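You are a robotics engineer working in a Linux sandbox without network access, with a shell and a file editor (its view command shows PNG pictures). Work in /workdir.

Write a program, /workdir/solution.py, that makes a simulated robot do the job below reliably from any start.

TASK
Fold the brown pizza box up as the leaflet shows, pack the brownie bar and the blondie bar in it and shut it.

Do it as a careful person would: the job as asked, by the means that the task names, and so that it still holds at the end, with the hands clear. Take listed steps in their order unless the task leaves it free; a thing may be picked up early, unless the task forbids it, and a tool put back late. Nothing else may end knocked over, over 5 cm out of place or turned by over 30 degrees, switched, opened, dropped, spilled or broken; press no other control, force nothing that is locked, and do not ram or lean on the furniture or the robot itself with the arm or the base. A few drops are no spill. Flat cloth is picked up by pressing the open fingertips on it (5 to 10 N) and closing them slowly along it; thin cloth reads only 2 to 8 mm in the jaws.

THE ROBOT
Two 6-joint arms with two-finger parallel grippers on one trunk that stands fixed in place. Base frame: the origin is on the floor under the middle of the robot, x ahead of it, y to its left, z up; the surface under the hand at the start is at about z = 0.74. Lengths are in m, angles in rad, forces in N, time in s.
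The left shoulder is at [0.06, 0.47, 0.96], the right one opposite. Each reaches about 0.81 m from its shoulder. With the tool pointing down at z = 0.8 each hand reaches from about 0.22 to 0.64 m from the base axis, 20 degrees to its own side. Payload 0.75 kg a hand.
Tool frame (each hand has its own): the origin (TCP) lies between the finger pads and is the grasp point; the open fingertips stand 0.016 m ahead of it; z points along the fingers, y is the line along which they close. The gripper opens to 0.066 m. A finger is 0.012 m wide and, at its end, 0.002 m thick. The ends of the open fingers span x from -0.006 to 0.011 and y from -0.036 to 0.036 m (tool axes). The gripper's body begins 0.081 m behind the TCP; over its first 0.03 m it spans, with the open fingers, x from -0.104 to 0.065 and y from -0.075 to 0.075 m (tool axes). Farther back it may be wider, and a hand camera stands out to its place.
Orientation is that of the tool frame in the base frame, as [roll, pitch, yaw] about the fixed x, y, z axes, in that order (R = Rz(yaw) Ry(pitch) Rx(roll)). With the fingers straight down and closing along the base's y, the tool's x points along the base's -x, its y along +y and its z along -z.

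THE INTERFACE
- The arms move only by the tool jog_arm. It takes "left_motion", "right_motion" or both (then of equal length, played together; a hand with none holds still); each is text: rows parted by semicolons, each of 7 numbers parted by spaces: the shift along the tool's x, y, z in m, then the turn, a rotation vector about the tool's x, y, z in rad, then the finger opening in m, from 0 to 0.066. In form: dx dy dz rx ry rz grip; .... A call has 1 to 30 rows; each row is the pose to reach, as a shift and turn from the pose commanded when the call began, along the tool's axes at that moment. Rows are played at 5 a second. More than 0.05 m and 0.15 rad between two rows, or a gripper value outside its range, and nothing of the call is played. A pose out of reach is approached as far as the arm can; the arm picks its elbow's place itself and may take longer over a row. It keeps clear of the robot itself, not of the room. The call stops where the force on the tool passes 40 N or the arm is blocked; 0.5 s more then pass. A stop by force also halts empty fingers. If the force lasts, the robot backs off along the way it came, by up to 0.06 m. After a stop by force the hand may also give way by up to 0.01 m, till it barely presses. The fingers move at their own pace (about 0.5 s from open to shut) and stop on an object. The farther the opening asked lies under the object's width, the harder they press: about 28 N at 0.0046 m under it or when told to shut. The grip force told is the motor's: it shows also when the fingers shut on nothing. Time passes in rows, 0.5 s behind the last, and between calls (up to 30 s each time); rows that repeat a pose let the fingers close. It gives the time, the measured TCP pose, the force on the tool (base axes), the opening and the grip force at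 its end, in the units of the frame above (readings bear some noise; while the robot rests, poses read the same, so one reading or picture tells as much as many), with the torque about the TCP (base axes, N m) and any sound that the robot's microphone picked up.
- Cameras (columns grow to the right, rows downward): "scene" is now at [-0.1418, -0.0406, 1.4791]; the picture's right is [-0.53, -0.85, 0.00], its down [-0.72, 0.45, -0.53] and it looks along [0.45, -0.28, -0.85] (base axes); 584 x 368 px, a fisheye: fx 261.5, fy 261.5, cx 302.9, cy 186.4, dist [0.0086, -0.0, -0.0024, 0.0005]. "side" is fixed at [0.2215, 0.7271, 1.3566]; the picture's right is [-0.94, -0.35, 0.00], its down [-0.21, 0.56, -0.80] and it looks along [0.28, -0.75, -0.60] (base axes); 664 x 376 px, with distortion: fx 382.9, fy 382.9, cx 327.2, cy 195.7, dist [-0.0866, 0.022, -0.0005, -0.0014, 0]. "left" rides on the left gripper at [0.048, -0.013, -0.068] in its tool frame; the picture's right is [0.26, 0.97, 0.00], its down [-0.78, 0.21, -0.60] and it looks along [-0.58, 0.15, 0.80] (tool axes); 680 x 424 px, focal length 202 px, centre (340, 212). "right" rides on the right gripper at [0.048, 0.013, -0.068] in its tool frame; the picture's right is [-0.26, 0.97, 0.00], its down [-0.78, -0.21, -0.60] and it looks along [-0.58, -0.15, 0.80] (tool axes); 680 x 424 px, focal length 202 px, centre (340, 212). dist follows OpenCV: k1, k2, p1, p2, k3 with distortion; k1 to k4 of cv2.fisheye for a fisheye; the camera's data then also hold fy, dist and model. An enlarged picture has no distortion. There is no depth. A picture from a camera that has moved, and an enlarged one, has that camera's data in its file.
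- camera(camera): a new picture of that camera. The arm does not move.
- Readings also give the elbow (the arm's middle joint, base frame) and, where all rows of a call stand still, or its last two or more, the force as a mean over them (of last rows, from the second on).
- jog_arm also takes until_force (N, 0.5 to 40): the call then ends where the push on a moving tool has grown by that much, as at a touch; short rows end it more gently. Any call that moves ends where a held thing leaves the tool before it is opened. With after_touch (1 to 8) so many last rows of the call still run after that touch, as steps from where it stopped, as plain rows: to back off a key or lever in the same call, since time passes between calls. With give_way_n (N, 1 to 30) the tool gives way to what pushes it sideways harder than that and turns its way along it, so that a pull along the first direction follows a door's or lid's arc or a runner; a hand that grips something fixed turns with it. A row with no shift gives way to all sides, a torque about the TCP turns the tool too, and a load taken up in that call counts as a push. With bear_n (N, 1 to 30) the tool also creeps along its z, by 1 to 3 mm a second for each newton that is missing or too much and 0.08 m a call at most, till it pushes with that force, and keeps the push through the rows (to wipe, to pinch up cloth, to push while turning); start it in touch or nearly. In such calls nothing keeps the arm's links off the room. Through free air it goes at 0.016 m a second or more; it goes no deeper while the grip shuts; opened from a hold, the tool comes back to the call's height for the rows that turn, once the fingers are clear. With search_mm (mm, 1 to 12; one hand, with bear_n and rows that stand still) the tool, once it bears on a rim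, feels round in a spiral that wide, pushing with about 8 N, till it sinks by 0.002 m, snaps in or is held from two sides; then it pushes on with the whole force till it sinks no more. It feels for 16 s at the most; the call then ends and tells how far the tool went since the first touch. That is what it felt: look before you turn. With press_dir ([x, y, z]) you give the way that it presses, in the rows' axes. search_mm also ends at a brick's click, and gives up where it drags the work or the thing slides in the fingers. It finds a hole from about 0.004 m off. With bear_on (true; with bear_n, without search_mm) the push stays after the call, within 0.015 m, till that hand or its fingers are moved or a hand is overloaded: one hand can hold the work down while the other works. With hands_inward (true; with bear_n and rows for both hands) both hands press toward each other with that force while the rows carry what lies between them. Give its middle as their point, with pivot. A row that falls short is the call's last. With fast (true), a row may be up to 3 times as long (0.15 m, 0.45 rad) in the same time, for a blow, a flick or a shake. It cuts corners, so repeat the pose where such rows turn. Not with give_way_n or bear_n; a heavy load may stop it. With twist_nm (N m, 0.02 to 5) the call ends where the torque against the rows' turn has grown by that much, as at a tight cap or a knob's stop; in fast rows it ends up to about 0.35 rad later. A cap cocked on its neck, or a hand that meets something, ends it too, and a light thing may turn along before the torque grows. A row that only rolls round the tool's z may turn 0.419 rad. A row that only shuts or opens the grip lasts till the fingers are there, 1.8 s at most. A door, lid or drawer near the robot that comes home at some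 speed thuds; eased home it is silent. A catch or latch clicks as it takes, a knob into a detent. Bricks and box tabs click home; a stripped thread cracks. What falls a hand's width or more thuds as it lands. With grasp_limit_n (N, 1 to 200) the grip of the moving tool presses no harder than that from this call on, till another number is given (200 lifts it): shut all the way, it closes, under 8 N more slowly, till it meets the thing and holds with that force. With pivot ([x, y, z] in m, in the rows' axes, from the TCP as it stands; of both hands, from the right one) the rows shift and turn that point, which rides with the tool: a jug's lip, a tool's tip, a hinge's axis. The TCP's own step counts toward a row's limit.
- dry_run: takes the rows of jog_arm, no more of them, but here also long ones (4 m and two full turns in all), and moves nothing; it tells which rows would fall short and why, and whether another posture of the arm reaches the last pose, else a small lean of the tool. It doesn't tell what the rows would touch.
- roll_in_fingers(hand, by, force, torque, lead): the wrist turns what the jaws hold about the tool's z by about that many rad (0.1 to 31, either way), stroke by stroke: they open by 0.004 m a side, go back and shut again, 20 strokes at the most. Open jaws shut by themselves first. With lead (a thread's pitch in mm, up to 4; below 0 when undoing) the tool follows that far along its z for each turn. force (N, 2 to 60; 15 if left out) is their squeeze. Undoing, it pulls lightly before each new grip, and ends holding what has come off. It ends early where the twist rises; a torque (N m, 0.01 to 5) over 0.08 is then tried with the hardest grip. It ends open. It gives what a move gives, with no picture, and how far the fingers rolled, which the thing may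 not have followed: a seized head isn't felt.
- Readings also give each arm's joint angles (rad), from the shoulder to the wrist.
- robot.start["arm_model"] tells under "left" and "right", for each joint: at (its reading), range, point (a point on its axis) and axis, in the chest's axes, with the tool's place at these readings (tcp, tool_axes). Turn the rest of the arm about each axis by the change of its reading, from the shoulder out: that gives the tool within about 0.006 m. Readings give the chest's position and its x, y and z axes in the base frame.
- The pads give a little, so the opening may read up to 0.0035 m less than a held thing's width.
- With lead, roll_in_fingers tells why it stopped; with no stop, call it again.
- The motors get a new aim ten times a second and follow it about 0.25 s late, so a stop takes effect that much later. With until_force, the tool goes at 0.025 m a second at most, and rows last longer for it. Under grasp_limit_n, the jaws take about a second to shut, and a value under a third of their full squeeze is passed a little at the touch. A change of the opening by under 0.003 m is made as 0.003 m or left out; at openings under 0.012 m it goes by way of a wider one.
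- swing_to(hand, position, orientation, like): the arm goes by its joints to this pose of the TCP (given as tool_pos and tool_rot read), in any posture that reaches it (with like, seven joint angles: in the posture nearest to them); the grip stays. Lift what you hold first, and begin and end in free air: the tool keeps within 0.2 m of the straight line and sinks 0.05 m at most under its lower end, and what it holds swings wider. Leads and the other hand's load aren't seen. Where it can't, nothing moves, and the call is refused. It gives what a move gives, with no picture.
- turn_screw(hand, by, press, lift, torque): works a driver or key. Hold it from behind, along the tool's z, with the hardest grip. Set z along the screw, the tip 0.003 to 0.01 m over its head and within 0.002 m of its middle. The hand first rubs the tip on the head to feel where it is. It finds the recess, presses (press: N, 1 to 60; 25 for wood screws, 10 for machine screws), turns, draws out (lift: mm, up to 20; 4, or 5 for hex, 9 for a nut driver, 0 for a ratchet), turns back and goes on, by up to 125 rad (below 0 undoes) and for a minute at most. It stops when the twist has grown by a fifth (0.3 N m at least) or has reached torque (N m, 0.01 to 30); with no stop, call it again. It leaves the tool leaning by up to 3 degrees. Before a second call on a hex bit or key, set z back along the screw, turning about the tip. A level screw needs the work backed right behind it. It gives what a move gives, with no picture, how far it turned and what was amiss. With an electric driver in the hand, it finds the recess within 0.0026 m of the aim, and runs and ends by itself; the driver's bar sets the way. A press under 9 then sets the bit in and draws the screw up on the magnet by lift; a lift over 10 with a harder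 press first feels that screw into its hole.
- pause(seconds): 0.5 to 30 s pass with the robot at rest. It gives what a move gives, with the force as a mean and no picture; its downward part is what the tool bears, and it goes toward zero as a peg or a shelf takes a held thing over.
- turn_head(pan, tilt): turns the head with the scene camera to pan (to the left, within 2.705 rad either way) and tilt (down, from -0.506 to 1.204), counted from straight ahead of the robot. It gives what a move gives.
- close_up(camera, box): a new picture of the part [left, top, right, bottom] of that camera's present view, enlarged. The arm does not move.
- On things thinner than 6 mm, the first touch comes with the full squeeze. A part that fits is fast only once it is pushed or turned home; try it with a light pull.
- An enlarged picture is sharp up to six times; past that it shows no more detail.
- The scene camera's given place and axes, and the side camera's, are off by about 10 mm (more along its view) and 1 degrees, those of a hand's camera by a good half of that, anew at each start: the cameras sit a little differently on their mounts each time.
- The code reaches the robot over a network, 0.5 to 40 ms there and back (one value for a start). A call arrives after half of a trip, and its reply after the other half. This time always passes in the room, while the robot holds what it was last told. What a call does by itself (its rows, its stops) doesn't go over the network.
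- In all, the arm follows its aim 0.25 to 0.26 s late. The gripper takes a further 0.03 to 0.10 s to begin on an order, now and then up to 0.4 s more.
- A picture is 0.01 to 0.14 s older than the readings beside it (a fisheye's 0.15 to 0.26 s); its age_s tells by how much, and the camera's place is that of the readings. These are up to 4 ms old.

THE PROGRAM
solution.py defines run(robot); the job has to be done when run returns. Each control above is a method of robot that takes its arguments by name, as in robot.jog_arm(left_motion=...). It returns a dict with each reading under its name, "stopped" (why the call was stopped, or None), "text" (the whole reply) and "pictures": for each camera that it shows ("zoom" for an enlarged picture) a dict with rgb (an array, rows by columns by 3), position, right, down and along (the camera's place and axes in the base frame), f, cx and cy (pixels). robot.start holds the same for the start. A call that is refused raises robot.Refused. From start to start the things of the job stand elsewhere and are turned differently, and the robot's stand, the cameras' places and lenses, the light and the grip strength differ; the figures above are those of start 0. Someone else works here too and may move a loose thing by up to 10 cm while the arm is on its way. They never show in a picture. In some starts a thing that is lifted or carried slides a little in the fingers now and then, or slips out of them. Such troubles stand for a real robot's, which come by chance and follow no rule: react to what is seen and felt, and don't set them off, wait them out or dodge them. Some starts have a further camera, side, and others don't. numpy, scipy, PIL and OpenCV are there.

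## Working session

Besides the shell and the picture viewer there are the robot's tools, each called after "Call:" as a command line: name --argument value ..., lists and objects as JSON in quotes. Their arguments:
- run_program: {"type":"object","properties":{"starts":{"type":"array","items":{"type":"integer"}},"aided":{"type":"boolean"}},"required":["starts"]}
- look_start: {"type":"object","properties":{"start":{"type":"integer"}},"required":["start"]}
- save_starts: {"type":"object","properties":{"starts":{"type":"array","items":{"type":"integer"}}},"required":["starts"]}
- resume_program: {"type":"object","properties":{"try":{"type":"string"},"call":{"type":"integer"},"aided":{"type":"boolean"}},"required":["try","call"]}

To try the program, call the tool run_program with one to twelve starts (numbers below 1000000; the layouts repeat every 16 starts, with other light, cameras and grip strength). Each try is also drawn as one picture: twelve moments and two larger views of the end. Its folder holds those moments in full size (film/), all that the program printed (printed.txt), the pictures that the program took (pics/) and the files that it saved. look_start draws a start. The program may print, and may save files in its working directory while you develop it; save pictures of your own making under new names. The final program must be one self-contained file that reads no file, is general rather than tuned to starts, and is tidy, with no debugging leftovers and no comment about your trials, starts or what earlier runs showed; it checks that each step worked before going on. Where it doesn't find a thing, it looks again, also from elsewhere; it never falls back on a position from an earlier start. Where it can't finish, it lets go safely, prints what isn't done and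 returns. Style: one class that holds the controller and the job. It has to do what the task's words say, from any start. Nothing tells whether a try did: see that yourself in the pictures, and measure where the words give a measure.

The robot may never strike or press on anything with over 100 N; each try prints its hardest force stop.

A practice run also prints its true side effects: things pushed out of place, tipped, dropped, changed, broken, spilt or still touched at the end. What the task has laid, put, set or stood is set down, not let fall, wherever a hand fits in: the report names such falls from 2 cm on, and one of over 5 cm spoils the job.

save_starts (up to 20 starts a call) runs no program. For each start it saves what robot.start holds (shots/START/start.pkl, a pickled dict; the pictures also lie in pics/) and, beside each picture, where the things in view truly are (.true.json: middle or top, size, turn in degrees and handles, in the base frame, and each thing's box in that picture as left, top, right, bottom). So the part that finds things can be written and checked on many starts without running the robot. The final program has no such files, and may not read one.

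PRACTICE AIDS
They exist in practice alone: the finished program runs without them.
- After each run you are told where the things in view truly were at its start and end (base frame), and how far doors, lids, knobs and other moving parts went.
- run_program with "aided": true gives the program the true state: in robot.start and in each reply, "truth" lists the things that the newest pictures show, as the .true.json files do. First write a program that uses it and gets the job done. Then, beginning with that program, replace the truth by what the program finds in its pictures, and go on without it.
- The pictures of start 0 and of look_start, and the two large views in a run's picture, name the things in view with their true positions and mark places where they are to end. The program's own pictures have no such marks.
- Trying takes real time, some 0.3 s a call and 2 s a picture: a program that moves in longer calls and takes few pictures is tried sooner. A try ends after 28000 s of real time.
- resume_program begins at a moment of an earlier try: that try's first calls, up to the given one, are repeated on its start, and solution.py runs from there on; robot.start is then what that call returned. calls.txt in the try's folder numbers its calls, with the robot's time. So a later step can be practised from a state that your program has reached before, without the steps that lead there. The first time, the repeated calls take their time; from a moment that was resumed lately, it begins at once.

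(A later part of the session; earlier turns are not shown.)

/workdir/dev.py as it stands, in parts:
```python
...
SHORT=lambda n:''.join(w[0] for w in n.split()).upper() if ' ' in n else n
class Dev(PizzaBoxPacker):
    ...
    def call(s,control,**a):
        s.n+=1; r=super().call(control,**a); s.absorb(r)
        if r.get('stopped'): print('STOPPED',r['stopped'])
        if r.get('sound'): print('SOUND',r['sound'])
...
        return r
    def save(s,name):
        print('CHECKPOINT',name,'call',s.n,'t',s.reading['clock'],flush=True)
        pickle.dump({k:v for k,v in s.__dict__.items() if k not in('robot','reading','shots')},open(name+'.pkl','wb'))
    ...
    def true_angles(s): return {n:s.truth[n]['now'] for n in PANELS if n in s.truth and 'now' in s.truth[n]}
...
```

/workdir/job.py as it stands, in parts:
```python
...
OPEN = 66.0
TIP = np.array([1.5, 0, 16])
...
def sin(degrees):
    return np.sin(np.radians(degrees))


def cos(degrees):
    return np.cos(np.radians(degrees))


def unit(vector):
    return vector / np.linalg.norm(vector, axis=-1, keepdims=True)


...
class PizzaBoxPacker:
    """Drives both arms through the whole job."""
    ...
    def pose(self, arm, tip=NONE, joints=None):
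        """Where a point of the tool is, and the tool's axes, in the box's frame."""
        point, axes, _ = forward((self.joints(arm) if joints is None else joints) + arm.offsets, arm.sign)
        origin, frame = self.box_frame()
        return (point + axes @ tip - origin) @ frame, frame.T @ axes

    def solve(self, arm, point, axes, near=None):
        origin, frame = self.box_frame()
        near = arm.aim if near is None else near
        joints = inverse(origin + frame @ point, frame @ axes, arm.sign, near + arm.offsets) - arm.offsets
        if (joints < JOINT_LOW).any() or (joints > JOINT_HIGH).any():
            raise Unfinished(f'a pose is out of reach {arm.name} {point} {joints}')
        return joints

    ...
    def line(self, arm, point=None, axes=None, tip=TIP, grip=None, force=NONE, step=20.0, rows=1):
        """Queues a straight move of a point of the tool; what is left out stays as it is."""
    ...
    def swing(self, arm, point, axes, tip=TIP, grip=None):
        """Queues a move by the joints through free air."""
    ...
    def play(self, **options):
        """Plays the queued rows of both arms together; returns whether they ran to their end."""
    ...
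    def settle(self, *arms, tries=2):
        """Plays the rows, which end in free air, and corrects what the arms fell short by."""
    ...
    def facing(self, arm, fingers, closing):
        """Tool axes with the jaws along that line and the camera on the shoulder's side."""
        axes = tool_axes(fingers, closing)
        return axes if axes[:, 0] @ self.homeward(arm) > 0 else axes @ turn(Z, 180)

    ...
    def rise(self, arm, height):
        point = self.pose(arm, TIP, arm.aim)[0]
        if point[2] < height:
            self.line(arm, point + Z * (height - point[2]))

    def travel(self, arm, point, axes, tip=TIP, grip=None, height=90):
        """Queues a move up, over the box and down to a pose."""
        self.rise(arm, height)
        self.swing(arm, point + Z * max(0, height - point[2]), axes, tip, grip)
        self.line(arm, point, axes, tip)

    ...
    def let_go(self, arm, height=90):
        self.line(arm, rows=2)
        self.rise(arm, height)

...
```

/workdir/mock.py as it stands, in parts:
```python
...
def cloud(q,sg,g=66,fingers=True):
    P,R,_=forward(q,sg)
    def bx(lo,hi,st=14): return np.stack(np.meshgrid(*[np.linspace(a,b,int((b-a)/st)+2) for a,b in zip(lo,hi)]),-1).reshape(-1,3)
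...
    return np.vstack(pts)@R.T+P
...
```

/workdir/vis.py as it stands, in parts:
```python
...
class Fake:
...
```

```bash
cd /workdir; sed -n 420,850p job.py
```

```text
        light, brown = np.log(red).mean(2), np.log(red / blue).mean(2)

        def slope(profile, width):
            return gaussian_filter1d(profile, width, axis=1, order=1, mode='nearest')

        scores = np.select([kind[:, None] for kind in (outer < 0, topmost, level)],
                           [-16 * slope(brown, 2), -50 * slope(slope(light, 1.5), 1.5), 250 * slope(slope(light, 3), 3)],
                           30 * abs(slope(light, 2))) * lit
        usable &= lit[:, len(offsets) // 2]
        found, clear = peaks(scores[:, 8:-8] * np.exp(-0.5 * (offsets[8:-8] / reach) ** 2), offsets[8:-8], 0.3)
        clear &= usable
        return SimpleNamespace(
            panel=EDGES.panel[clear], along=EDGES.along[clear], scale=(pixel / step[:, 0])[clear],
            expected=np.bincount(EDGES.panel[usable], minlength=len(PANELS)),
            place=(EDGES.place + np.einsum('nji,nj->ni', own, skin))[clear],
            seen=project(view, points + skin + sideways * step * found[:, None])[clear])

    def fit(self, view, box, angles, spreads, reaches):
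        """Fits the box to a view. Spreads tell how far the box, the camera and the named folds may be off."""
        folds = [name for name in spreads if name in PANELS]
        spread = np.array([*spreads['box'], *np.repeat(spreads['camera'], 3), *(spreads[name] for name in folds)])

        def state(change):
            change = change * spread
            moved = SimpleNamespace(**{**vars(view), 'place': view.place + change[3:6],
                                       'axes': spin(np.radians(change[6:9])) @ view.axes})
            return moved, box + change[:3], {**angles, **{
                name: angles[name] + more for name, more in zip(folds, change[9:])}}

        def misses(change):
            moved, *shape = state(change)
            axes, shifts = (part[edges.panel] for part in panel_poses(*shape))
            pixels, ahead = (project(moved, np.einsum('nij,nj->ni', axes, places) + shifts)
                             for places in (edges.place, edges.place + edges.along))
            return across(pixels, ahead, edges.seen) * edges.scale

        change = np.zeros(len(spread))
        for reach in reaches:
            edges = self.match_edges(*state(change), reach)
            for scale in (reach / 2, reach / 4):
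                miss = misses(change)
                weight = 0.5 / (scale * np.sqrt(1 + (miss / scale) ** 2))
                slopes = np.array([(misses(change + step) - miss) * 100 * weight for step in np.eye(len(spread)) / 100])
                doubt = np.linalg.inv(slopes @ slopes.T + np.eye(len(spread)))
                change = change - doubt @ (slopes @ (miss * weight) + change)
        moved, found_box, found_angles = state(change)
        good = np.bincount(edges.panel[abs(misses(change)) < 1.2], minlength=len(PANELS))
        return SimpleNamespace(view=moved, box=found_box, angles=found_angles, good=good, expected=edges.expected,
                               score=good.sum() - 0.25 * edges.expected.sum(),
                               sure=good.sum() > max(50, 0.5 * edges.expected.sum()),
                               doubt=dict(zip(['x', 'y', 'yaw', *range(6), *folds], np.sqrt(np.diag(doubt)) * spread)))

    def top_view(self, view, height=0):
        """The table as seen from above, at 4 mm a cell; rows run along y and columns along x."""
        x, y = np.meshgrid(np.arange(0, 1000, 4.0), np.arange(-700, 800, 4.0))
        pixels = project(view, np.dstack([x, y, np.full_like(x, TABLE + height)]))
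        return np.dstack([sample(view.rgb[..., k], pixels) for k in range(3)])

    def table_colours(self, top):
        """How light and how brown and red each cell is, against the bare table."""
        bright = top[top[..., 2] > np.percentile(top[100:280, 50:170, 2], 60)]
        red, green, blue = np.moveaxis((top + 3) / np.median(bright, 0), -1, 0)
        return red, np.log(red / blue), np.log(red / green)

    def find_blank(self, view):
        """The place and turn at which the flat blank best covers what is brown in a view."""
        light, brown, _ = self.table_colours(self.top_view(view))
        evidence = np.float32(np.clip((brown - 0.25) * 6, -1, 1) * (light > 0.4))
        grid = np.dstack(np.meshgrid(*[np.arange(-400, 401, 4.0)] * 2))
        padded = cv2.copyMakeBorder(evidence, *[100] * 4, cv2.BORDER_CONSTANT)
        found = []
        for yaw in range(-90, 91, 2):
            shape = np.float32(blank_panel(grid @ turn(Z, yaw)[:2, :2]) > 0)
            _, score, _, (column, row) = cv2.minMaxLoc(cv2.matchTemplate(padded, shape, cv2.TM_CCORR))
            found.append((score / shape.sum(), 4.0 * column, 4.0 * row - 700, yaw))
        score, *box = max(found)
        return np.array(box) if score > 0.3 else None

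    def finger_outline(self):
        """Points on the open fingertips' outline in the tool's frame, their directions and their side."""
        rows = []
        for side in (-1, 1):
            near, far = np.array([6.17, OPEN / 2, 16]), np.array([-3.26, OPEN / 2, 16])
            outer, back = np.array([0.206, 0.435, -1]), np.array([-0.377, 0.11, -1])
            for first, last, count in ((near + 2.9 * V + 28 * outer, near + 2.9 * V + 1.5 * outer, 14),
                                       (near - 1.4 * U, far + 1.4 * U, 8), (far + 1.5 * back, far + 40 * back, 14)):
                rows += [(*place * (1, side, 1), *unit(last - first) * (1, side, 1), side)
                         for place in np.linspace(first, last, count)]
        rows = np.array(rows)
        return rows[:, :3], rows[:, 3:6], rows[:, 6:]

    def find_fingers(self, arm, views):
        """Finds the fingertips in a hand's pictures; returns their miss as a function of the camera's mount."""
        places, along, side = self.finger_outline()
        bright = np.minimum(np.max([view.rgb[..., 0] for view in views], 0), 160)

        def outline(mount, shifts=NONE):
            place, axes = self.camera_mount(arm, mount)
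            view = SimpleNamespace(**{**vars(views[0]), 'place': place, 'axes': axes})
            pixels, ahead = project(view, places - shifts), project(view, places + along - shifts)
            return pixels, ahead, unit(ahead - pixels)[..., ::-1] * (-1, 1) * side

        shifts = np.stack(np.meshgrid(*[np.arange(-18, 19, 1.5)] * 3), -1).reshape(-1, 1, 3)
        pixels, _, normals = outline(np.zeros(6), shifts)
        contrast = sample(bright, pixels + 3 * normals) - sample(bright, pixels - 3 * normals)
        mount = np.append(shifts[contrast.sum(1).argmax(), 0], NONE)
        for reach in (5, 3, 2):
            pixels, _, normals = outline(mount)
            offsets = np.arange(-reach - 3, reach + 3.1, 0.25)
            profile = sample(bright, pixels[:, None] + normals[:, None] * offsets[:, None])
            found, clear = peaks(gaussian_filter1d(profile, 3, axis=1, order=1)[:, 12:-12], offsets[12:-12], 3)
            seen = pixels + normals * found[:, None]

            def misses(mount):
                return across(*outline(mount)[:2], seen)[clear]

            mount = least_squares(lambda mount: np.append(misses(mount), mount[3:] * 50), mount, loss='soft_l1',
                                  f_scale=0.4, x_scale='jac').x
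        if np.sum(abs(misses(mount)) < 1) < 40:
            raise Unfinished(f'the {arm.name} camera does not show its fingertips')
        arm.mount = mount
        return misses

    def calibrate(self, sights, fingers):
        """Finds the joints' offsets, the cameras' mounts and the box's place from views of the flat blank."""
        def misses(values):
            origin, frame = self.box_frame(values[24:])
            rows = []
            for arm, (offsets, mount) in zip(self.arms, values[:24].reshape(2, 2, 6)):
                rows += [offsets / 0.035, mount / np.repeat((5, 0.01), 3), fingers[arm.name](mount)]
                for joints, seen_place, seen_axes in sights[arm.name]:
                    place, axes = self.camera_pose(arm, joints, offsets, mount)
                    rows += [(place + 100 * axes[:, 2] - origin - frame @ (seen_place + 100 * seen_axes[:, 2])) / 0.7,
                             spin_of(axes.T @ frame @ seen_axes) / 0.003]
            return np.concatenate(rows)

        start = np.concatenate([part for arm in self.arms for part in (arm.offsets, arm.mount)] + [self.box])
        result = least_squares(misses, start, loss='soft_l1', f_scale=1.5, x_scale='jac', max_nfev=12)
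        for arm, (offsets, mount) in zip(self.arms, result.x[:24].reshape(2, 2, 6)):
            arm.offsets, arm.mount = offsets, mount
        self.box = result.x[24:]
        return result

    def scene_view(self):
        return self.view(self.call('camera', camera='scene')['pictures']['scene'])

    def survey(self):
        for arm in self.arms:
            arm.grip = OPEN
            self.park(arm)
        self.settle(*self.arms, tries=1)
        self.call('turn_head', pan=0.05, tilt=0.95)
        self.call('pause', seconds=0.5)
        self.box = self.find_blank(self.scene_view())

    def sight_blank(self):
        sights, fingers = {}, {}
        for arm in self.arms:
            sights[arm.name], views = [], []
            origin, frame = self.box_frame()
            home = self.homeward(arm)
            centre = (np.array([390, 20, TABLE]) - origin) @ frame
            for back, aside, height, lean, roll in ((40, 0, 190, 0, 0), (90, 50, 130, 15, 40), (30, -60, 120, 15, -40),
                                                    (120, -30, 110, 30, -20), (0, 40, 100, 25, 10), (130, 0, 120, -5, 0)):
                axes = self.facing(arm, -Z * cos(lean) - home * sin(lean), np.cross(Z, home)) @ turn(Z, roll)
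                self.swing(arm, centre + back * home + aside * np.cross(Z, home) + height * Z, axes, grip=OPEN)
                self.settle(arm, tries=1)
                views.append(self.hand_view(arm))
            self.park(arm)
            self.play()
            fingers[arm.name] = self.find_fingers(arm, views)
            for view in views:
                view.place, view.axes = self.camera_pose(arm, view.joints, arm.offsets, arm.mount)
                fit = self.fit(view, self.box, self.angles, {'box': (0, 0, 0), 'camera': (25, 4)}, (40, 30, 20, 12, 6, 3, 2))
                self.note(f'{fit.good.sum()} of {fit.expected.sum()}')
                if fit.sure:
                    sights[arm.name].append((view.joints, (fit.view.place - origin) @ frame, frame.T @ fit.view.axes))
        return sights, fingers

    def interpret(self, view, ranges, slack):
        """The best fit of the box to a view, with the named folds anywhere in their ranges."""
        spreads = {'box': (slack, slack, slack / 3), 'camera': (2, 0.4),
                   **{name: 3 for name, angle in self.angles.items() if angle}, **{name: 10 for name in ranges}}
        best = self.fit(view, self.box, self.angles, spreads, (3 * slack, 1.5 * slack, 4, 2))
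        for name, (low, high) in ranges.items():
            fits = [self.fit(view, best.box, {**best.angles, name: angle}, spreads, (8, 4, 2))
                    for angle in np.linspace(low, high, 2 + int(high - low) // 14)]
            best = max(best, *fits, key=lambda fit: fit.score)
        return best

    def locate(self, arm, ranges=None, slack=5):
        view = self.hand_view(arm)
        fit = self.interpret(view, ranges or {}, slack)
        self.note_fit(view, fit, ranges, slack)
        if fit.sure:
            moved = fit.view.place - view.place + 100 * (fit.view.axes - view.axes)[:, 2]
            self.box, self.angles = fit.box - (*moved[:2], 0), fit.angles
        return fit

    def look(self, arm, ranges=None, slack=5, height=130):
        home = self.homeward(arm)
        self.travel(arm, 50 * home + height * Z, self.facing(arm, -Z - 0.15 * home, np.cross(Z, home)), grip=OPEN)
        self.settle(arm, tries=1)
        return self.locate(arm, ranges, slack)

    def drag(self, goal):
        for arm, v in zip(self.arms, (130, -130)):
            self.hold(arm, 0, v, (0, 0.1 * arm.sign), force=6)
        start, holds = self.box, [self.pose(arm, TIP, arm.aim) for arm in self.arms]
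        steps = int(max(np.linalg.norm(goal[:2] - start[:2]) / 6, abs(goal[2] - start[2]) / 1.5)) + 1
        for part in np.arange(1, steps + 1) / steps:
            self.box = start + (goal - start) * part
            for arm, (point, axes) in zip(self.arms, holds):
                way = unit(point - self.pose(arm, TIP, arm.aim)[0])
                self.queue(arm, self.solve(arm, point - axes @ TIP, axes), 0, 2.5 * way - 6 * Z)
        for arm in self.arms:
            self.let_go(arm)
        self.park(self.right)
        self.look(self.left, slack=12)

    # --------------------------------------------------------------- folding

    def hold(self, arm, u, v, lean, force=25):
        """Presses the floor of the box on the table with shut fingers."""
        axes = self.facing(arm, -np.array([*lean, 1]), U)
        self.travel(arm, np.array([u, v, 15.0]), axes, grip=0, height=15 if arm.force.any() else 90)
        self.settle(arm, tries=1)
        self.line(arm, np.array([u, v, 4.0]), step=6)
        self.line(arm, force=-force * Z)
        self.play()

    def let_go(self, arm, height=90):
        self.line(arm, rows=2)
        self.rise(arm, height)

    def hook(self, arm, inward, lean):
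        """Tool axes and fingertip corner for catching an edge with the inside of the outer finger."""
        along = np.cross(Z, inward)
        along = along * np.sign(along @ self.homeward(arm))
        skew = unit(inward - 0.25 * along)
        fingers = unit(-Z * cos(lean) - np.cross(np.cross(skew, along), skew) * sin(lean) + 0.11 * skew)
        axes = self.facing(arm, fingers, unit(skew + 0.11 * Z))
        return axes, np.array([6.2 if axes[2, 0] < 0 else -3.3, -np.sign(axes[:, 1] @ inward) * OPEN / 2, 16])

    def pry(self, arm, ranges, edge, inward, radius, lean):
        """Gets a flat panel off the table. A hard push on its edge carries it up by friction and leaves it
        ajar; a second, lighter stroke then has the edge on the face of the finger."""
        axes, corner = self.hook(arm, inward, lean)
        holder, pressing = self.other(arm), self.other(arm).force
        for attempt in range(7):
            outside = edge - 8 * inward + np.cross(Z, inward) * 5 * (attempt % 3)
            self.travel(arm, outside + 55 * Z, axes, corner, OPEN, height=55 if attempt else 90)
            self.settle(arm, tries=1)
            self.locate(arm, ranges)
            if sum(self.angles[name] for name in ranges) > 15:
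                return
            self.line(arm, outside + 8 * Z, axes, corner, step=12)
            self.line(arm, outside - Z, tip=corner, step=5)
            self.line(arm, outside + 13 * inward - Z, tip=corner, step=3)
            self.play()
            arm.aim = self.joints(arm)
            start, push = self.pose(arm, corner)[0], 14.0 + min(attempt, 3)
            self.line(arm, force=push * inward - 2 * Z, rows=4)
            self.line(holder, force=pressing - 0.5 * push * inward, rows=4)
            for rise in (1, 2, 3.5, 5.5, 8, 11, 14, 17, 20, 23):
                angle = np.degrees(np.arcsin(rise / radius))
                goal = start + radius * (1 - cos(angle)) * inward + rise * Z
                self.line(arm, goal, tip=corner, force=push * (cos(angle) * inward - sin(angle) * Z) + min(3, rise / 8) * Z)
            self.play()
            self.note('lift', arm, corner, goal)
            self.line(holder, force=pressing - 2 * inward, rows=3)
            self.line(arm, goal + 2 * Z, tip=corner, rows=3)
            self.line(arm, outside + goal[2] * Z, tip=corner)
            self.line(arm, outside, tip=corner, step=8)
            self.line(arm, edge + 2 * inward, tip=corner, step=5)
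            for angle in np.arange(8, 69, 6):
                goal = edge + (radius * (1 - cos(angle)) + 2) * inward + max(0, radius * sin(angle) - 9) * Z
                self.line(arm, goal, tip=corner, force=np.interp(angle, (25, 70), (7, 2)) * inward, step=6)
            self.play()
            self.note('scoop', arm, corner, goal)
            self.line(holder, force=pressing)
            self.line(arm, outside + goal[2] * Z, tip=corner)
        raise Unfinished('a panel would not come off the table')

    def pry_side(self, which, arm):
        sign = SIDES[which]
        v = 25 + 25 * sign
        self.hold(self.other(arm), -70 * sign, v, (-0.05 - 0.27 * sign, 0.08 - 0.55 * sign), force=30)
        self.pry(arm, {which + ' side': (0, 45)}, np.array([143.0 * sign, v, 0]), -sign * U, 52, 23 + 9 * sign)

    def crease_side(self, which, arm, peak=141):
        """Bends a side wall far over and holds it there, so that it springs back to about upright."""
        sign, name = SIDES[which], which + ' side'
        inward, hinge = -sign * U, np.array([91.0 * sign, 62 * arm.sign, CARD / 2])
        axes, corner = self.hook(arm, inward, 23 + 9 * sign)

        def wall(angle, radius=38):
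            return hinge + radius * (sin(angle) * Z - cos(angle) * inward) - sin(angle) * inward - cos(angle) * Z

        self.hover(arm, wall(15, 62) + 50 * Z, axes, corner, OPEN)
        self.line(arm, wall(15, 60), axes, corner)
        for angle in np.linspace(30, 125, 12):
            self.line(arm, wall(angle), tip=corner)
        self.settle(arm, tries=1)
        self.note('125', arm, corner, wall(125))
        self.line(arm, wall(peak), tip=corner, rows=3)
        self.settle(arm, tries=3)
        self.call('pause', seconds=4)
        self.note('peak', arm, corner, wall(peak))
        self.line(arm, wall(105), tip=corner)
        self.line(arm, wall(60, 42), tip=corner)
        self.rise(arm, 90)
        self.settle(arm, tries=1)
        self.locate(arm, {name: (65, 100), which + ' front ear': (-30, 0), which + ' back ear': (-30, 0)})

    def raise_sides(self):
        self.pry_side('near', self.right)
        self.stand_by(self.left)
        self.pry_side('far', self.left)
        self.hold(self.right, -20, -70, (-0.12, -0.4))
        self.crease_side('far', self.left)
        self.stand_by(self.right)
        self.hold(self.left, 45, 70, (-0.05, 0.55))
        self.crease_side('near', self.right)

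    def stand_by(self, arm):
        """Takes a hand up and back toward its shoulder, out of the other's way."""
        home = self.homeward(arm)
        self.travel(arm, np.array([20, 200 * arm.sign, 140.0]), self.facing(arm, -Z - 0.15 * home, U), grip=arm.grip)
        self.play()

    def on_panel(self, name, spot, angles=None):
        """Where a spot of the flat blank now is in the box's frame, and how its panel is turned."""
        axes, shift = (part[list(PANELS).index(name)] for part in panel_poses(NONE, {**self.angles, **(angles or {})}))
        return axes @ (*spot, CARD / 2) + shift - TABLE * Z, axes

    def hover(self, arm, point, axes, tip=TIP, grip=None, ranges=None):
        """Goes to a place near the work and finds the box anew from there."""
        self.travel(arm, point, axes, tip, grip)
        self.settle(arm, tries=1)
        return self.locate(arm, ranges)

    def pinch_fold(self, arm, name, spot, fingers, peak):
        """Pinches a panel at a spot and bends it over its hinge, so that it springs back to 0.6 of that."""
        def grasp(angle, back=0):
            point, axes = self.on_panel(name, spot, {name: angle})
            return point - back * (axes @ jaws)[:, 2], axes @ jaws

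        jaws = tool_axes(fingers, Z)
        if grasp(peak / 2)[1][:, 0] @ self.homeward(arm) < 0:
            jaws = jaws @ turn(Z, 180)
        self.hover(arm, *grasp(self.angles[name], 55), grip=36)
        start = self.angles[name]
        self.line(arm, *grasp(start), step=12)
        self.line(arm, grip=0)
        self.line(arm, rows=3)
        for angle in np.linspace(start, peak, int(peak - start) // 6 + 1):
            self.line(arm, *grasp(angle))
        self.play()
        self.call('pause', seconds=4)
        self.note('peak', arm, TIP, grasp(peak)[0])
        for angle in np.linspace(peak, 0.6 * peak, 10):
            self.line(arm, *grasp(angle))
        self.line(arm, grip=OPEN / 2)
        self.line(arm, rows=2)
        self.line(arm, *grasp(0.6 * peak, 60), grip=OPEN)
        self.settle(arm, tries=1)
        self.locate(arm, {name: (0.4 * peak, 0.7 * peak)})

    def fold_ear(self, which, end, peak):
        arm, sign = self.right if end == 'front' else self.left, SIDES[which]
        self.pinch_fold(arm, f'{which} {end} ear', (119 * sign, 127 * arm.sign), -sign * U, peak)

    def raise_front(self):
        arm = self.right
        self.hold(self.left, 15, 70, (-0.05, 0.55))
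        self.pry(arm, {'inner': (0, 40), 'front': (0, 25), 'top': (0, 20)}, np.array([15, -202.3, 0]), V, 54, 8)
        self.save('pried')
        axes = self.facing(arm, -Z + 0.55 * V, V)
        corner = TIP - V * np.sign(axes[1, 1]) * OPEN / 2
        self.line(arm, np.array([0, -215.0, 50]), axes, corner)
        self.line(arm, np.array([0, -212.0, 5]), tip=corner, step=10)
        self.line(arm, np.array([0, -178.0, 7]), tip=corner, step=8)
        for angle in range(12, 91, 6):
            self.line(arm, np.array([0, -95.5 - 72 * cos(angle), 72 * sin(angle)]), tip=corner, force=V * angle / 70)
            if angle % 30 == 0:
                self.play()
                self.note(f'front {angle}', arm, corner)
        self.settle(arm, tries=1)
        self.call('pause', seconds=3)
        self.note('front up', arm, corner)
        self.line(arm, np.array([0, -135.0, 65]), tip=corner)
        self.line(arm, np.array([0, -185.0, 65]), tip=corner)
        self.rise(arm, 125)
        self.settle(arm, tries=1)
        self.locate(arm, {'front': (35, 65), 'inner': (0, 40), 'top': (0, 20)})

    def roll_inner_wall(self):
        arm = self.right
        crease = np.array([0, -92.3, 53])

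        def place(angle):
            finger = crease + 38 * (sin(angle) * V + cos(angle) * Z)
            press = cos(angle) * V - sin(angle) * Z
            finger -= press * np.interp(angle, (0, 90, 180), (8, 2, 3))
            tilt = np.interp(angle, (90, 150), (15, 0))
            axes = self.facing(arm, sin(tilt) * V - cos(tilt) * Z, V)
            grip = np.clip((finger[1] + 96.5) / cos(tilt), 0, OPEN)
            return dict(point=finger - unit(V * cos(tilt) + Z * sin(tilt)) * grip / 2, axes=axes, grip=grip,
                        force=press * np.interp(angle, (0, 100, 130), (1.5, 2, 0)))

        self.swing(arm, np.array([0, -185.0, 135]), place(0)['axes'], grip=0)
        self.line(arm, np.array([0, -185.0, 60]))
        self.settle(arm, tries=1)
        for angle in range(45, 90, 9):
            self.line(arm, np.array([0, -103 - 88 * cos(angle), 88 * sin(angle)]), force=V)
        for angle in range(0, 171, 10):
            self.line(arm, **place(angle), rows=2)
            if angle % 30 == 0:
                self.play()
                self.note(f'roll {angle}', arm)
        self.line(arm, np.array([0, -92.5, 12]), grip=0, rows=4)
        self.line(arm, rows=4)
        self.play()
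        self.note('pinch', arm)
        self.line(arm, grip=30, rows=3)
        self.rise(arm, 90)
        self.play()
        self.note('rest', arm)
```

```bash
cd /workdir; cat dev.py; echo ------; cat mock.py; echo ------; cat solution.py; echo -----; cat ev.py; echo ----; cat tile.py; cat show.py; cat vis.py
```

```text
"""dev harness: truth, checkpoints"""
import pickle,sys,time,os,traceback
from job import *
np.set_printoptions(precision=1,suppress=True,linewidth=220)
def nm(n):
    n=n.replace('brown pizza box ','').replace('left','near').replace('right','far').replace('lid wing','wing').replace('lid flap','flap')
    return {'front wall':'front','wall top':'top','inner wall':'inner','back wall':'back'}.get(n,n)
SHORT=lambda n:''.join(w[0] for w in n.split()).upper() if ' ' in n else n
class Dev(PizzaBoxPacker):
    d=np.zeros(3)
    def __init__(s,robot,state=None):
        s.mock=(type(robot).__name__=='Mock'); s.n=0; s.truth={}; s.shots=[]; s.shown={}
        super().__init__(robot); s.absorb(robot.start)
        if state:
            s.__dict__.update(pickle.load(open('/workdir/runs/'+state+'.pkl','rb'))); s.shown={}; s.absorb(robot.start); s.mock=(type(robot).__name__=='Mock')
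            if s.mock:
                for a in s.arms: robot.put(a.name,a.sent)
                s.reading=robot.st
            s.n0=s.n
    def absorb(s,r):
        for t in r.get('truth') or []: s.truth[nm(t['name'])]=t
    def call(s,control,**a):
        s.n+=1; r=super().call(control,**a); s.absorb(r)
        if r.get('stopped'): print('STOPPED',r['stopped'])
        if r.get('sound'): print('SOUND',r['sound'])
        if control=='jog_arm' and ('short' in r.get('text','') or 'clear' in r.get('text','')): print('TEXT',[l for l in r['text'].split('\n') if 'short' in l or 'clear' in l])
        return r
    def save(s,name):
        print('CHECKPOINT',name,'call',s.n,'t',s.reading['clock'],flush=True)
        pickle.dump({k:v for k,v in s.__dict__.items() if k not in('robot','reading','shots')},open(name+'.pkl','wb'))
    def true_box(s):
        t=s.truth['brown pizza box']; y=t['yaw']; a=None
        for n in('back','front'):
            if n in s.truth and a is None:
                ax=s.truth[n]['axis']; a=np.degrees(np.arctan2(ax[1],ax[0])); a=(a+90)%180-90
        y=y+90*np.round((a-y)/90)
        if abs(a-y)<.6: y=a
        return np.array([t['centre'][0]*1000,t['centre'][1]*1000,y])
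    def true_angles(s): return {n:s.truth[n]['now'] for n in PANELS if n in s.truth and 'now' in s.truth[n]}
    def hand_view(s,arm):
        v=super().hand_view(arm)
        if s.truth:
            w=SimpleNamespace(**v.__dict__); w.rgb=v.rgb.astype(np.uint8)
            pickle.dump(dict(view=w,arm=arm.name,box=s.true_box(),angles=s.true_angles(),est=s.box.copy(),est_angles=dict(s.angles),truth=dict(s.truth),offsets=arm.offsets,mount=arm.mount),open(f'view{s.n:03d}.pkl','wb'))
        return v
    def fit(s,view,box,angles,spreads,reaches):
        if s.mock: return SimpleNamespace(view=view,box=s.box,angles=s.angles,good=np.ones(len(PANELS))*20,expected=np.ones(len(PANELS))*20,sure=True,score=1,doubt={k:1 for k in PANELS})
        return super().fit(view,box,angles,spreads,reaches)
    def queue(s,arm,joints,grip,force):
        super().queue(arm,joints,grip,force)
        if s.mock:
            from mock import cloud
            from scipy.spatial import cKDTree
            G=np.stack(np.meshgrid(np.arange(-142,143,6.),np.arange(-204,376,6.),[0.]),-1).reshape(-1,3); k=blank_panel(G).astype(int)-1; G,k=G[k>=0],k[k>=0]
            A,S=panel_poses(s.box,s.angles); P=np.einsum('nij,nj->ni',A[k],G)+S[k]
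            d,i=cKDTree(P).query(cloud(joints+arm.offsets,arm.sign,grip,False)); j=d.argmin()
            if d[j]<12: print('WARN box',arm.name,list(PANELS)[k[i[j]]].replace(' ','_'),round(d[j]),s.robot.calls+1)
    def find_fingers(s,*a):
        if not s.mock: return super().find_fingers(*a)
    def interpret(s,view,ranges,slack):
        if s.mock:
            seen=s.__dict__.setdefault('mseen',set()); s.angles.update({k:(lo+hi)/2 if lo or k in seen else 0 for k,(lo,hi) in ranges.items()}); seen|=set(ranges)
        return super().interpret(view,ranges,slack)
    def note_fit(s,view,fit,ranges,slack):
        if not s.mock: pickle.dump((ranges,slack),open(f'args{s.n:03d}.pkl','wb'))
        o=[f'  fit#{s.n} {fit.good.sum():.0f}/{fit.expected.sum():.0f}','' if fit.sure else 'UNSURE','dbox',fit.box-s.box]
        if s.truth:
            A=s.true_angles(); o+=['true-fit',s.true_box()-fit.box,' '.join(f'{SHORT(k)}:{fit.angles[k]:.0f}/{A[k]:.0f}' for k in A if abs(fit.angles[k]-A[k])>2.5 or abs(fit.angles[k]-s.angles[k])>1)]
        print(*o,flush=True)
    def note(s,tag,arm=None,tip=TIP,goal=None):
        o=[tag]
        if arm is not None:
            p=s.pose(arm,tip)[0]; o+=[p] if goal is None else ['err',p-goal]
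        if s.truth:
            A=s.true_angles(); o.append(' '.join(f'{SHORT(k)}={v:.0f}' for k,v in A.items() if abs(v-s.shown.get(k,0))>1.5))
            s.shown.update({k:v for k,v in A.items() if abs(v-s.shown.get(k,0))>1.5})
            d=s.true_box()-s.box
            if abs(d-s.d).max()>1.0: o+=['BOX',d]; s.d=d
            if s.truth['brown pizza box'].get('tilt'): o+=['TILT',s.truth['brown pizza box']['tilt']]
        print(*o,flush=True)
------
"""kinematic dry run of solution.py: python3 mock.py START [STATE]"""
import sys,pickle,runpy,json,glob
from job import *
def cloud(q,sg,g=66,fingers=True):
    P,R,_=forward(q,sg)
    def bx(lo,hi,st=14): return np.stack(np.meshgrid(*[np.linspace(a,b,int((b-a)/st)+2) for a,b in zip(lo,hi)]),-1).reshape(-1,3)
    pts=[bx((-104,-22,-135),(0,22,-81)),bx((-35,-75,-135),(35,75,-81)),bx((-25,-30,-200),(25,30,-135)),bx((35,-28 if sg>0 else -2,-100),(66,2 if sg>0 else 28,-64))]
    if fingers: pts+=[np.array([(x*(4+t*.3),k*(g/2+y*(2+t*.4)),16-t) for t in range(0,97,8) for x in(-1,1) for y in(0,1)]) for k in(-1,1)]
    return np.vstack(pts)@R.T+P
class Mock:
    mock=True
    class Refused(Exception): pass
    def __init__(s,n):
        s.start=pickle.load(open(f'/workdir/shots/{n%16}/start.pkl','rb'))
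        s.start['truth']=[t for f in glob.glob(f'/workdir/shots/{n%16}/pics/*.true.json') for t in json.load(open(f))['things']]
        s.st=dict(s.start); s.t=0; s.cmd={}; s.calls=0
    def put(s,h,q,g=None):
        sg=1 if h=='left' else -1
        s.cmd[h]=q; P,Q,_=forward(q+JOINT_SAG,sg); s.st=dict(s.st)
        s.st[h+'_tool_pos']=P/1000; s.st[h+'_tool_rot']=Rotation.from_matrix(Q).as_euler('xyz'); s.st[h+'_joint angles']=np.insert(q+JOINT_SAG,2,0)
        if g is not None: s.st[h+'_grip_width']=g
    def jog_arm(s,**k):
        s.calls+=1; path={}
        for h,sg in(('left',1),('right',-1)):
            if h+'_motion' not in k: continue
            q=s.cmd.get(h,np.delete(s.st[h+'_joint angles'],2)-JOINT_SAG); p,R,_=forward(q,sg); pr=np.zeros(7)
            rows=k[h+'_motion'].split(';')
            for row in rows:
                x=np.array(row.split(),float)
                assert np.linalg.norm(x[:3]-pr[:3])<.05 and np.linalg.norm(spin_of(spin(pr[3:6]).T@spin(x[3:6])))<.15,'row too long'
                pr=x; P,Q=p+R@x[:3]*1000,R@spin(x[3:6]); q2=inverse(P,Q,sg,q)
                if abs(q2-q).max()>.3: print('FAST JOINT',h,np.round(q2-q,2),s.calls)
                if abs(q2[4])<.25 or q2[2]<.4: print('WARN posture',h,np.round(q2,2),s.calls)
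                q=q2; path.setdefault(h,[]).append((q+JOINT_SAG,x[6]*1000))
            s.put(h,q,x[6])
        from scipy.spatial import cKDTree
        worst=999; plate=999
        for i in range(len(rows)):
            C=[cloud(*((path[h][i][0],sg,path[h][i][1]) if h in path else (np.delete(s.st[h+'_joint angles'],2),sg,s.st[h+'_grip_width']*1000))) for h,sg in(('left',1),('right',-1))]
            worst=min(worst,cKDTree(C[0]).query(C[1])[0].min()); A=np.vstack(C)
            plate=min(plate,np.hypot(np.maximum(A[:,0]-180,0),np.maximum(A[:,2]-833,0)).min())
        if worst<25: print('WARN hands',round(worst),s.calls)
        if plate<15: print('WARN plate',round(plate),s.calls)
        s.t+=len(rows)*.2+.5; s.st['clock']=s.t; s.st['stopped']=None; return s.st
    def __getattr__(s,n):
        def f(**k):
            s.t+=k.get('seconds',0); s.calls+=1; return s.st
        return f
if __name__=='__main__':
    import io,contextlib,os
    m=Mock(int(sys.argv[1])); f=io.StringIO(); os.chdir('/workdir/tmp')
    try:
        with contextlib.redirect_stdout(f): runpy.run_path('/workdir/solution.py')['run'](m)
    finally: print(*list({(l[:12],l.split()[-1]):l for l in f.getvalue().split('\n') if 'FAST' in l or 'WARN' in l}.values())[:14],'time %.0f calls %d'%(m.t,m.calls),sep='\n')
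------
import sys; sys.path.insert(0,'/workdir')
from dev import *
def run(robot):
    J=Dev(robot,'027_start4/ears'); J.angles.update(J.true_angles())
    J.stand_by(J.right)
    J.raise_front()
    J.save('front')
    J.roll_inner_wall()
    J.save('rolled')
-----
"""python3 ev.py RUN [n..] : rerun interpret on dumped views; draws the listed ones"""
from vis import *
def load(f):
    d=pickle.load(open(f,'rb')); d['view'].rgb=d['view'].rgb.astype(np.float32)
    a=f.replace('view','args'); d['args']=pickle.load(open(a,'rb')) if os.path.exists(a) else None
    return d
if __name__=='__main__':
  run=glob.glob(f'/workdir/runs/{sys.argv[1]}*')[0]; ims=[]; J=PizzaBoxPacker(Fake(0))
  R=eval(os.environ.get('R','None'))
  for f in sorted(glob.glob(run+'/view*.pkl')):
    n=int(f[-7:-4])
    if sys.argv[2:] and str(n) not in sys.argv[2:]: continue
    d=load(f)
    if not(R or d['args']): continue
    J.box=d['est']; J.angles=dict(d['est_angles']); t=time.time()
    rg,sl=(R,5) if R else d['args']
    fit=J.interpret(d['view'],rg or {},sl); A=d['angles']
    print(n,d['arm'],f'{fit.good.sum()}/{fit.expected.sum()}',fit.sure,d['box']-fit.box,' '.join(f'{SHORT(k)}:{fit.angles[k]:.0f}±{fit.doubt.get(k,0):.1f}/{A[k]:.0f}' for k in A if abs(fit.angles[k]-A[k])>2.5 or k in (rg or {})),'%.1fs'%(time.time()-t))
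    if sys.argv[2:]: im=draw(J,fit.view,fit.box,fit.angles); cv2.putText(im,str(n),(10,40),0,1.2,(0,0,255),2); ims.append(im)
  if ims: tile(ims,cols=min(2,len(ims)),w=900,h=560)
----
import sys,cv2,numpy as np,os
def tile(files,out='tmp/a.png',cols=3,w=640,h=None):
    ims=[]
    for f in files:
        im=cv2.imread(f) if isinstance(f,str) else f
        hh=h or int(w*0.62)
        k=min(w/im.shape[1],hh/im.shape[0])
        im=cv2.resize(im,None,fx=k,fy=k,interpolation=cv2.INTER_AREA if k<1 else cv2.INTER_CUBIC)
        c=np.zeros((hh,w,3),np.uint8); c[:min(hh,im.shape[0]),:min(w,im.shape[1])]=im[:hh,:w]
        if isinstance(f,str): cv2.putText(c,os.path.basename(f)[:-4],(4,16),0,.55,(0,0,255),2)
        ims.append(c)
    while len(ims)%cols: ims.append(ims[0]*0)
    cv2.imwrite(out,np.vstack([np.hstack(ims[i:i+cols]) for i in range(0,len(ims),cols)]))
if __name__=='__main__':
    tile(sys.argv[3:],cols=int(sys.argv[1]),w=int(sys.argv[2]))
"""python3 show.py RUN n n n ... : overlay of fits on dumped views (camera fit from truth)"""
from vis import *
run=glob.glob(f'/workdir/runs/{sys.argv[1]}*')[0]; ims=[]
J=PizzaBoxPacker(Fake(0))
for n in sys.argv[2:]:
    d=pickle.load(open(f'{run}/view{int(n):03d}.pkl','rb')); v=d['view']; v.rgb=v.rgb.astype(np.float32)
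    J.box=d['box']; J.angles.update(d['angles'])
    f=J.fit(v,J.box,J.angles,{'box':(0,0,0),'camera':(15,3)},(30,20,12,6,3,2)); print(n,f.good.sum(),f.expected.sum(),f.view.place-v.place)
    im=draw(J,f.view,f.box,f.angles); cv2.putText(im,n,(10,40),0,1.2,(0,0,255),2); ims.append(im)
tile(ims,cols=min(2,len(ims)),w=900,h=560)
from dev import *
from tile import tile
import glob
class Fake:
    def __init__(s,n=8): s.start=pickle.load(open(f'/workdir/shots/{n}/start.pkl','rb'))
def draw(J,view,box,angles,reach=2,k=2):
    im=cv2.resize(view.rgb.astype(np.uint8)[:,:,::-1],None,fx=k,fy=k,interpolation=cv2.INTER_CUBIC)
    e=J.match_edges(view,box,angles,reach); A,S=panel_poses(box,angles)
    P=project(view,np.einsum('nij,nj->ni',A[e.panel],e.place)+S[e.panel])
    for p,q,sc in zip(P,e.seen,e.scale):
        if np.isfinite(p).all(): cv2.circle(im,tuple(int(x) for x in p*k),2,(255,0,0) if np.linalg.norm(p-q)*sc<1.2 else (0,0,255),-1)
    return im
```

```bash
cd /workdir; ls runs/028_start4 runs/028_start4/film; cat runs/028_start4/printed.txt; tail -30 runs/028_start4/calls.txt | cut -c1-200
```

```text
runs/028_start4:
args098.pkl
args103.pkl
args110.pkl
calls.txt
film
film.png
front.pkl
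pics
pried.pkl
printed.txt
rolled.pkl
solution.py
view098.pkl
view103.pkl
view110.pkl

runs/028_start4/film:
00_178s.png
01_193s.png
02_193s.png
03_208s.png
04_221s.png
05_234s.png
06_234s.png
07_251s.png
08_266s.png
09_282s.png
10_282s.png
11_289s.png
  fit#98 122/177  dbox [-0.8  3.9 -0.3] true-fit [-6.6  2.4  0.8] top:10/0 inner:-10/-0
lift err [-14.1  28.3   4.7] FS=86 FFE=78 FBE=-9 NS=86 NFE=77 NBE=-8 BOX [-6.7  2.8  0.8]
scoop err [ 0.1 -0.   0.7] top=13 inner=61 FFE=81
  fit#103 129/179  dbox [-0.7  0.5 -0. ] true-fit [-6.   3.4  0.7] top:10/1 inner:18/27
CHECKPOINT pried call 103 t 253.2
front 30 [  -0.1 -161.5   35.1] front=14 top=5 inner=37 FFE=78
front 60 [  -0.4 -135.4   61.5] front=39 top=9 inner=48 FS=83 NS=83
front 90 [ -0.5 -97.9  71.1] front=67 top=12 inner=58 FS=80 FFE=84 NS=80 NFE=84
front up [ -0.2 -97.2  71. ] 
  fit#110 296/345  dbox [-1.3  0.2  0.1] true-fit [-4.9  3.5  0.6] front:37/35 top:-1/1 inner:32/31 FS:80/80 FFE:78/78 FW:-4/0 NS:79/80 NFE:80/77
CHECKPOINT front call 110 t 268.5
roll 0 [ -1.4 -99.9  89.1] front=69 top=5 inner=41 FS=78 NS=78 BOX [-4.9  3.5  0.6]
roll 30 [ -1.3 -85.7  84.5] front=81 top=7 inner=47 FFE=87 NFE=87
roll 60 [ -0.9 -75.9  69.4] front=88 top=10 inner=60 FFE=92 NFE=92
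roll 90 [ -0.2 -72.5  54.5] front=92 inner=77 FS=81 FFE=97 NS=81 NFE=98
roll 120 [  0.2 -72.6  51. ] inner=87
roll 150 [  2.3 -80.   38.8] top=12 inner=116 FS=86 FFE=91 NS=86 NFE=91
pinch [  3.6 -91.8  18.7] top=54 inner=125 FS=88 NS=88
rest [  1.3 -94.   88.1] front=51 top=26 inner=71 FS=86 FFE=84 NS=86 NFE=84
CHECKPOINT rolled call 119 t 289.4
90 216.7 s jog_arm
91 221.2 s pause
92 225.4 s jog_arm
93 225.4 s camera
94 228.8 s jog_arm
95 231.6 s jog_arm
96 234.1 s jog_arm
97 238.4 s jog_arm
98 238.5 s camera
99 242.6 s jog_arm
100 246.1 s jog_arm
101 251.2 s jog_arm
102 253.2 s jog_arm
103 253.2 s camera
104 258.8 s jog_arm
105 260.3 s jog_arm
106 261.9 s jog_arm
107 262.6 s jog_arm
108 266.1 s pause
109 268.5 s jog_arm
110 268.5 s camera
111 272.1 s jog_arm
112 274.1 s jog_arm
113 275.9 s jog_arm
114 277.7 s jog_arm
115 280.0 s jog_arm
116 281.7 s jog_arm
117 284.0 s jog_arm
118 287.4 s jog_arm
119 289.4 s jog_arm
```

View /workdir/start0/pics/000_side.png

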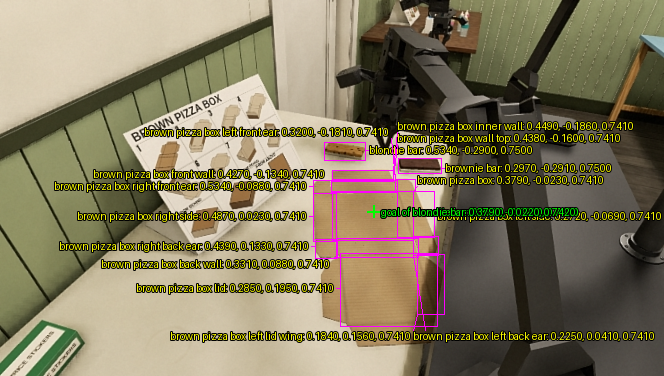

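```bash
cd /workdir; cat > solution.py <<'EOF'
import sys; sys.path.insert(0,'/workdir')
from dev import *
def run(robot):
    J=Dev(robot,'028_start4/front'); self=J
    def show(tag,arm):
        A=J.true_angles(); print(tag,J.pose(arm,TIP)[0],'g %.1f'%(1000*J.reading[arm.name+'_grip_width']),' '.join(f'{SHORT(k)}={A[k]:.1f}' for k in ('front','top','inner','far side','far front ear') if k in A),flush=True)
    arm=self.right; u=45
    crease = np.array([u, -92.3, 55])
    def place(angle):
        finger = crease + 38 * (sin(angle) * V + cos(angle) * Z)
        press = cos(angle) * V - sin(angle) * Z
        finger -= press * np.interp(angle, (0, 90, 180), (8, 2, 3))
        tilt = np.interp(angle, (60, 120), (15, 0))
        axes = self.facing(arm, sin(tilt) * V - cos(tilt) * Z, V)
        grip = np.clip((finger[1] + np.interp(angle,(0,30,130,170),(96,106,106,99))) / cos(tilt), 0, OPEN)
        return dict(point=finger - unit(V * cos(tilt) + Z * sin(tilt)) * grip / 2, axes=axes, grip=grip,
                    force=press * np.interp(angle, (0, 100, 130), (1.0, 1, 0)))
    self.swing(arm, np.array([u, -185.0, 135]), place(0)['axes'], grip=0)
    self.line(arm, np.array([u, -185.0, 60]))
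    self.settle(arm, tries=1)
    for angle in range(45, 90, 9):
        self.line(arm, np.array([u, -103 - 88 * cos(angle), 88 * sin(angle)]), force=V)
    for angle in range(0, 171, 10):
        self.line(arm, **place(angle), rows=2)
        if angle % 30 == 0:
            self.play(); show(f'roll {angle}', arm)
    self.line(arm, np.array([u, -92.5, 18]), grip=0, rows=4)
    self.line(arm, rows=4)
    self.play(); show('pinch',arm)
    J.call('pause',seconds=2); show('pinch2',arm)
    J.save('pinched')
    for f in (10,20,30):
        self.line(arm,force=-f*Z); self.line(arm,rows=2); self.play(); show(f'down {f}',arm)
    self.line(arm,force=-5*Z); self.play(); show('down 5',arm)
    L=self.left
    self.let_go(L)
    axes=self.facing(L,-Z-0.4*V+0.2*U,U)
    self.travel(L,np.array([-60,-88,75.]),axes,grip=0)
    self.settle(L,tries=2); show('above',L)
    self.line(L,np.array([-60,-88,57.]),step=5)
    self.play(); show('touch',L)
    for f in (6,12,18,24,30,36):
        self.line(L,force=-f*Z); self.line(L,rows=2); self.play(); show(f'press {f}',L)
    self.let_go(L,75); self.play(); show('off',L)
    self.line(arm, grip=30, rows=3)
    self.rise(arm, 90)
    self.play(); show('rest',arm)
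EOF
python3 mock.py 4
```

```text
WARN hands 7 14
WARN hands 21 15
WARN hands 4 16
WARN hands 4 17
WARN hands 4 18
WARN hands 4 19
WARN hands 4 20
WARN hands 4 21
WARN hands 4 22
WARN hands 4 23
WARN hands 5 24
time 53 calls 24
```

```bash
cd /workdir; cat > t5.py <<'EOF'
from vis import *
from mock import cloud
from scipy.spatial import cKDTree
J=PizzaBoxPacker(Fake(4)); J.box=np.array([400,0,0.])
def q(arm,p,ax): return J.solve(arm,np.array(p,float)-ax@TIP,ax,near=np.array([0,0,0,0,1.5,0]))
for ur,lr in((45,0),(60,0),(60,.15),(-50,-.3),(-50,-.5)):
  for ul,lu,lv,cl in((-60,-.2,.4,U),(-70,-.35,.4,U),(-70,-.2,.3,V),(-60,-.35,.3,V),(60,0,.5,U)):
    try:
        a=q(J.right,(ur,-92,18),J.facing(J.right,-Z-lr*U,V)); b=q(J.left,(ul,-88,55),J.facing(J.left,-Z-lu*U-lv*V,cl))
        print(ur,lr,ul,lu,lv,cl,round(cKDTree(cloud(a,-1,6)).query(cloud(b,1,0))[0].min()),np.round(a,2),np.round(b,2))
    except Exception as e: print(ur,lr,ul,e)
EOF
python3 t5.py | cut -c1-150
```

```text
45 0 -60 -0.2 0.4 [1. 0. 0.] 16 [0.8 0.9 1.1 0.  1.1 0.8] [ 1.1  0.8  1.1  0.   0.7 -0.4]
45 0 -70 -0.35 0.4 [1. 0. 0.] 35 [0.8 0.9 1.1 0.  1.1 0.8] [ 1.2  0.8  1.2 -0.2  0.6 -0.2]
45 0 -70 -0.2 0.3 [0. 1. 0.] 3 [0.8 0.9 1.1 0.  1.1 0.8] [ 1.1  0.9  1.1 -0.1  0.9  1.1]
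45 0 -60 -0.35 0.3 [0. 1. 0.] 5 [0.8 0.9 1.1 0.  1.1 0.8] [ 1.2  0.9  1.1 -0.3  0.8  1.3]
45 0 60 a pose is out of reach left [ 60.  -82.2  70. ] [ 0.9  1.3  0.2  0.3  1.3 -0.8]
60 0 -60 -0.2 0.4 [1. 0. 0.] 27 [0.8 0.9 1.1 0.  1.2 0.8] [ 1.1  0.8  1.1  0.   0.7 -0.4]
60 0 -70 -0.35 0.4 [1. 0. 0.] 41 [0.8 0.9 1.1 0.  1.2 0.8] [ 1.2  0.8  1.2 -0.2  0.6 -0.2]
60 0 -70 -0.2 0.3 [0. 1. 0.] 12 [0.8 0.9 1.1 0.  1.2 0.8] [ 1.1  0.9  1.1 -0.1  0.9  1.1]
60 0 -60 -0.35 0.3 [0. 1. 0.] 17 [0.8 0.9 1.1 0.  1.2 0.8] [ 1.2  0.9  1.1 -0.3  0.8  1.3]
60 0 60 a pose is out of reach left [ 60.  -82.2  70. ] [ 0.9  1.3  0.2  0.3  1.3 -0.8]
60 0.15 -60 -0.2 0.4 [1. 0. 0.] 26 [0.7 1.  0.8 0.1 1.4 0.7] [ 1.1  0.8  1.1  0.   0.7 -0.4]
60 0.15 -70 -0.35 0.4 [1. 0. 0.] 49 [0.7 1.  0.8 0.1 1.4 0.7] [ 1.2  0.8  1.2 -0.2  0.6 -0.2]
60 0.15 -70 -0.2 0.3 [0. 1. 0.] 25 [0.7 1.  0.8 0.1 1.4 0.7] [ 1.1  0.9  1.1 -0.1  0.9  1.1]
60 0.15 -60 -0.35 0.3 [0. 1. 0.] 35 [0.7 1.  0.8 0.1 1.4 0.7] [ 1.2  0.9  1.1 -0.3  0.8  1.3]
60 0.15 60 a pose is out of reach left [ 60.  -82.2  70. ] [ 0.9  1.3  0.2  0.3  1.3 -0.8]
-50 -0.3 -60 -0.2 0.4 [1. 0. 0.] 1 [ 1.   0.6  1.7 -0.4  0.7  1.3] [ 1.1  0.8  1.1  0.   0.7 -0.4]
-50 -0.3 -70 -0.35 0.4 [1. 0. 0.] 1 [ 1.   0.6  1.7 -0.4  0.7  1.3] [ 1.2  0.8  1.2 -0.2  0.6 -0.2]
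-50 -0.3 -70 -0.2 0.3 [0. 1. 0.] 1 [ 1.   0.6  1.7 -0.4  0.7  1.3] [ 1.1  0.9  1.1 -0.1  0.9  1.1]
-50 -0.3 -60 -0.35 0.3 [0. 1. 0.] 1 [ 1.   0.6  1.7 -0.4  0.7  1.3] [ 1.2  0.9  1.1 -0.3  0.8  1.3]
-50 -0.3 60 a pose is out of reach left [ 60.  -82.2  70. ] [ 0.9  1.3  0.2  0.3  1.3 -0.8]
-50 -0.5 -60 -0.2 0.4 [1. 0. 0.] 1 [ 1.1  0.6  1.8 -0.7  0.7  1.6] [ 1.1  0.8  1.1  0.   0.7 -0.4]
-50 -0.5 -70 -0.35 0.4 [1. 0. 0.] 1 [ 1.1  0.6  1.8 -0.7  0.7  1.6] [ 1.2  0.8  1.2 -0.2  0.6 -0.2]
-50 -0.5 -70 -0.2 0.3 [0. 1. 0.] 1 [ 1.1  0.6  1.8 -0.7  0.7  1.6] [ 1.1  0.9  1.1 -0.1  0.9  1.1]
-50 -0.5 -60 -0.35 0.3 [0. 1. 0.] 0 [ 1.1  0.6  1.8 -0.7  0.7  1.6] [ 1.2  0.9  1.1 -0.3  0.8  1.3]
-50 -0.5 60 a pose is out of reach left [ 60.  -82.2  70. ] [ 0.9  1.3  0.2  0.3  1.3 -0.8]
```

```bash
cd /workdir; sed -i 's/u=45/u=55/; s/-Z-0.4\*V+0.2\*U/-Z-0.4*V+0.35*U/; s/\[-60,-88/[-65,-88/g' solution.py; python3 mock.py 4
```

```text
WARN hands 12 14
WARN plate 13 17
WARN plate 9 18
WARN plate 4 19
WARN plate 1 20
WARN plate 0 21
WARN plate 0 22
time 54 calls 24
```

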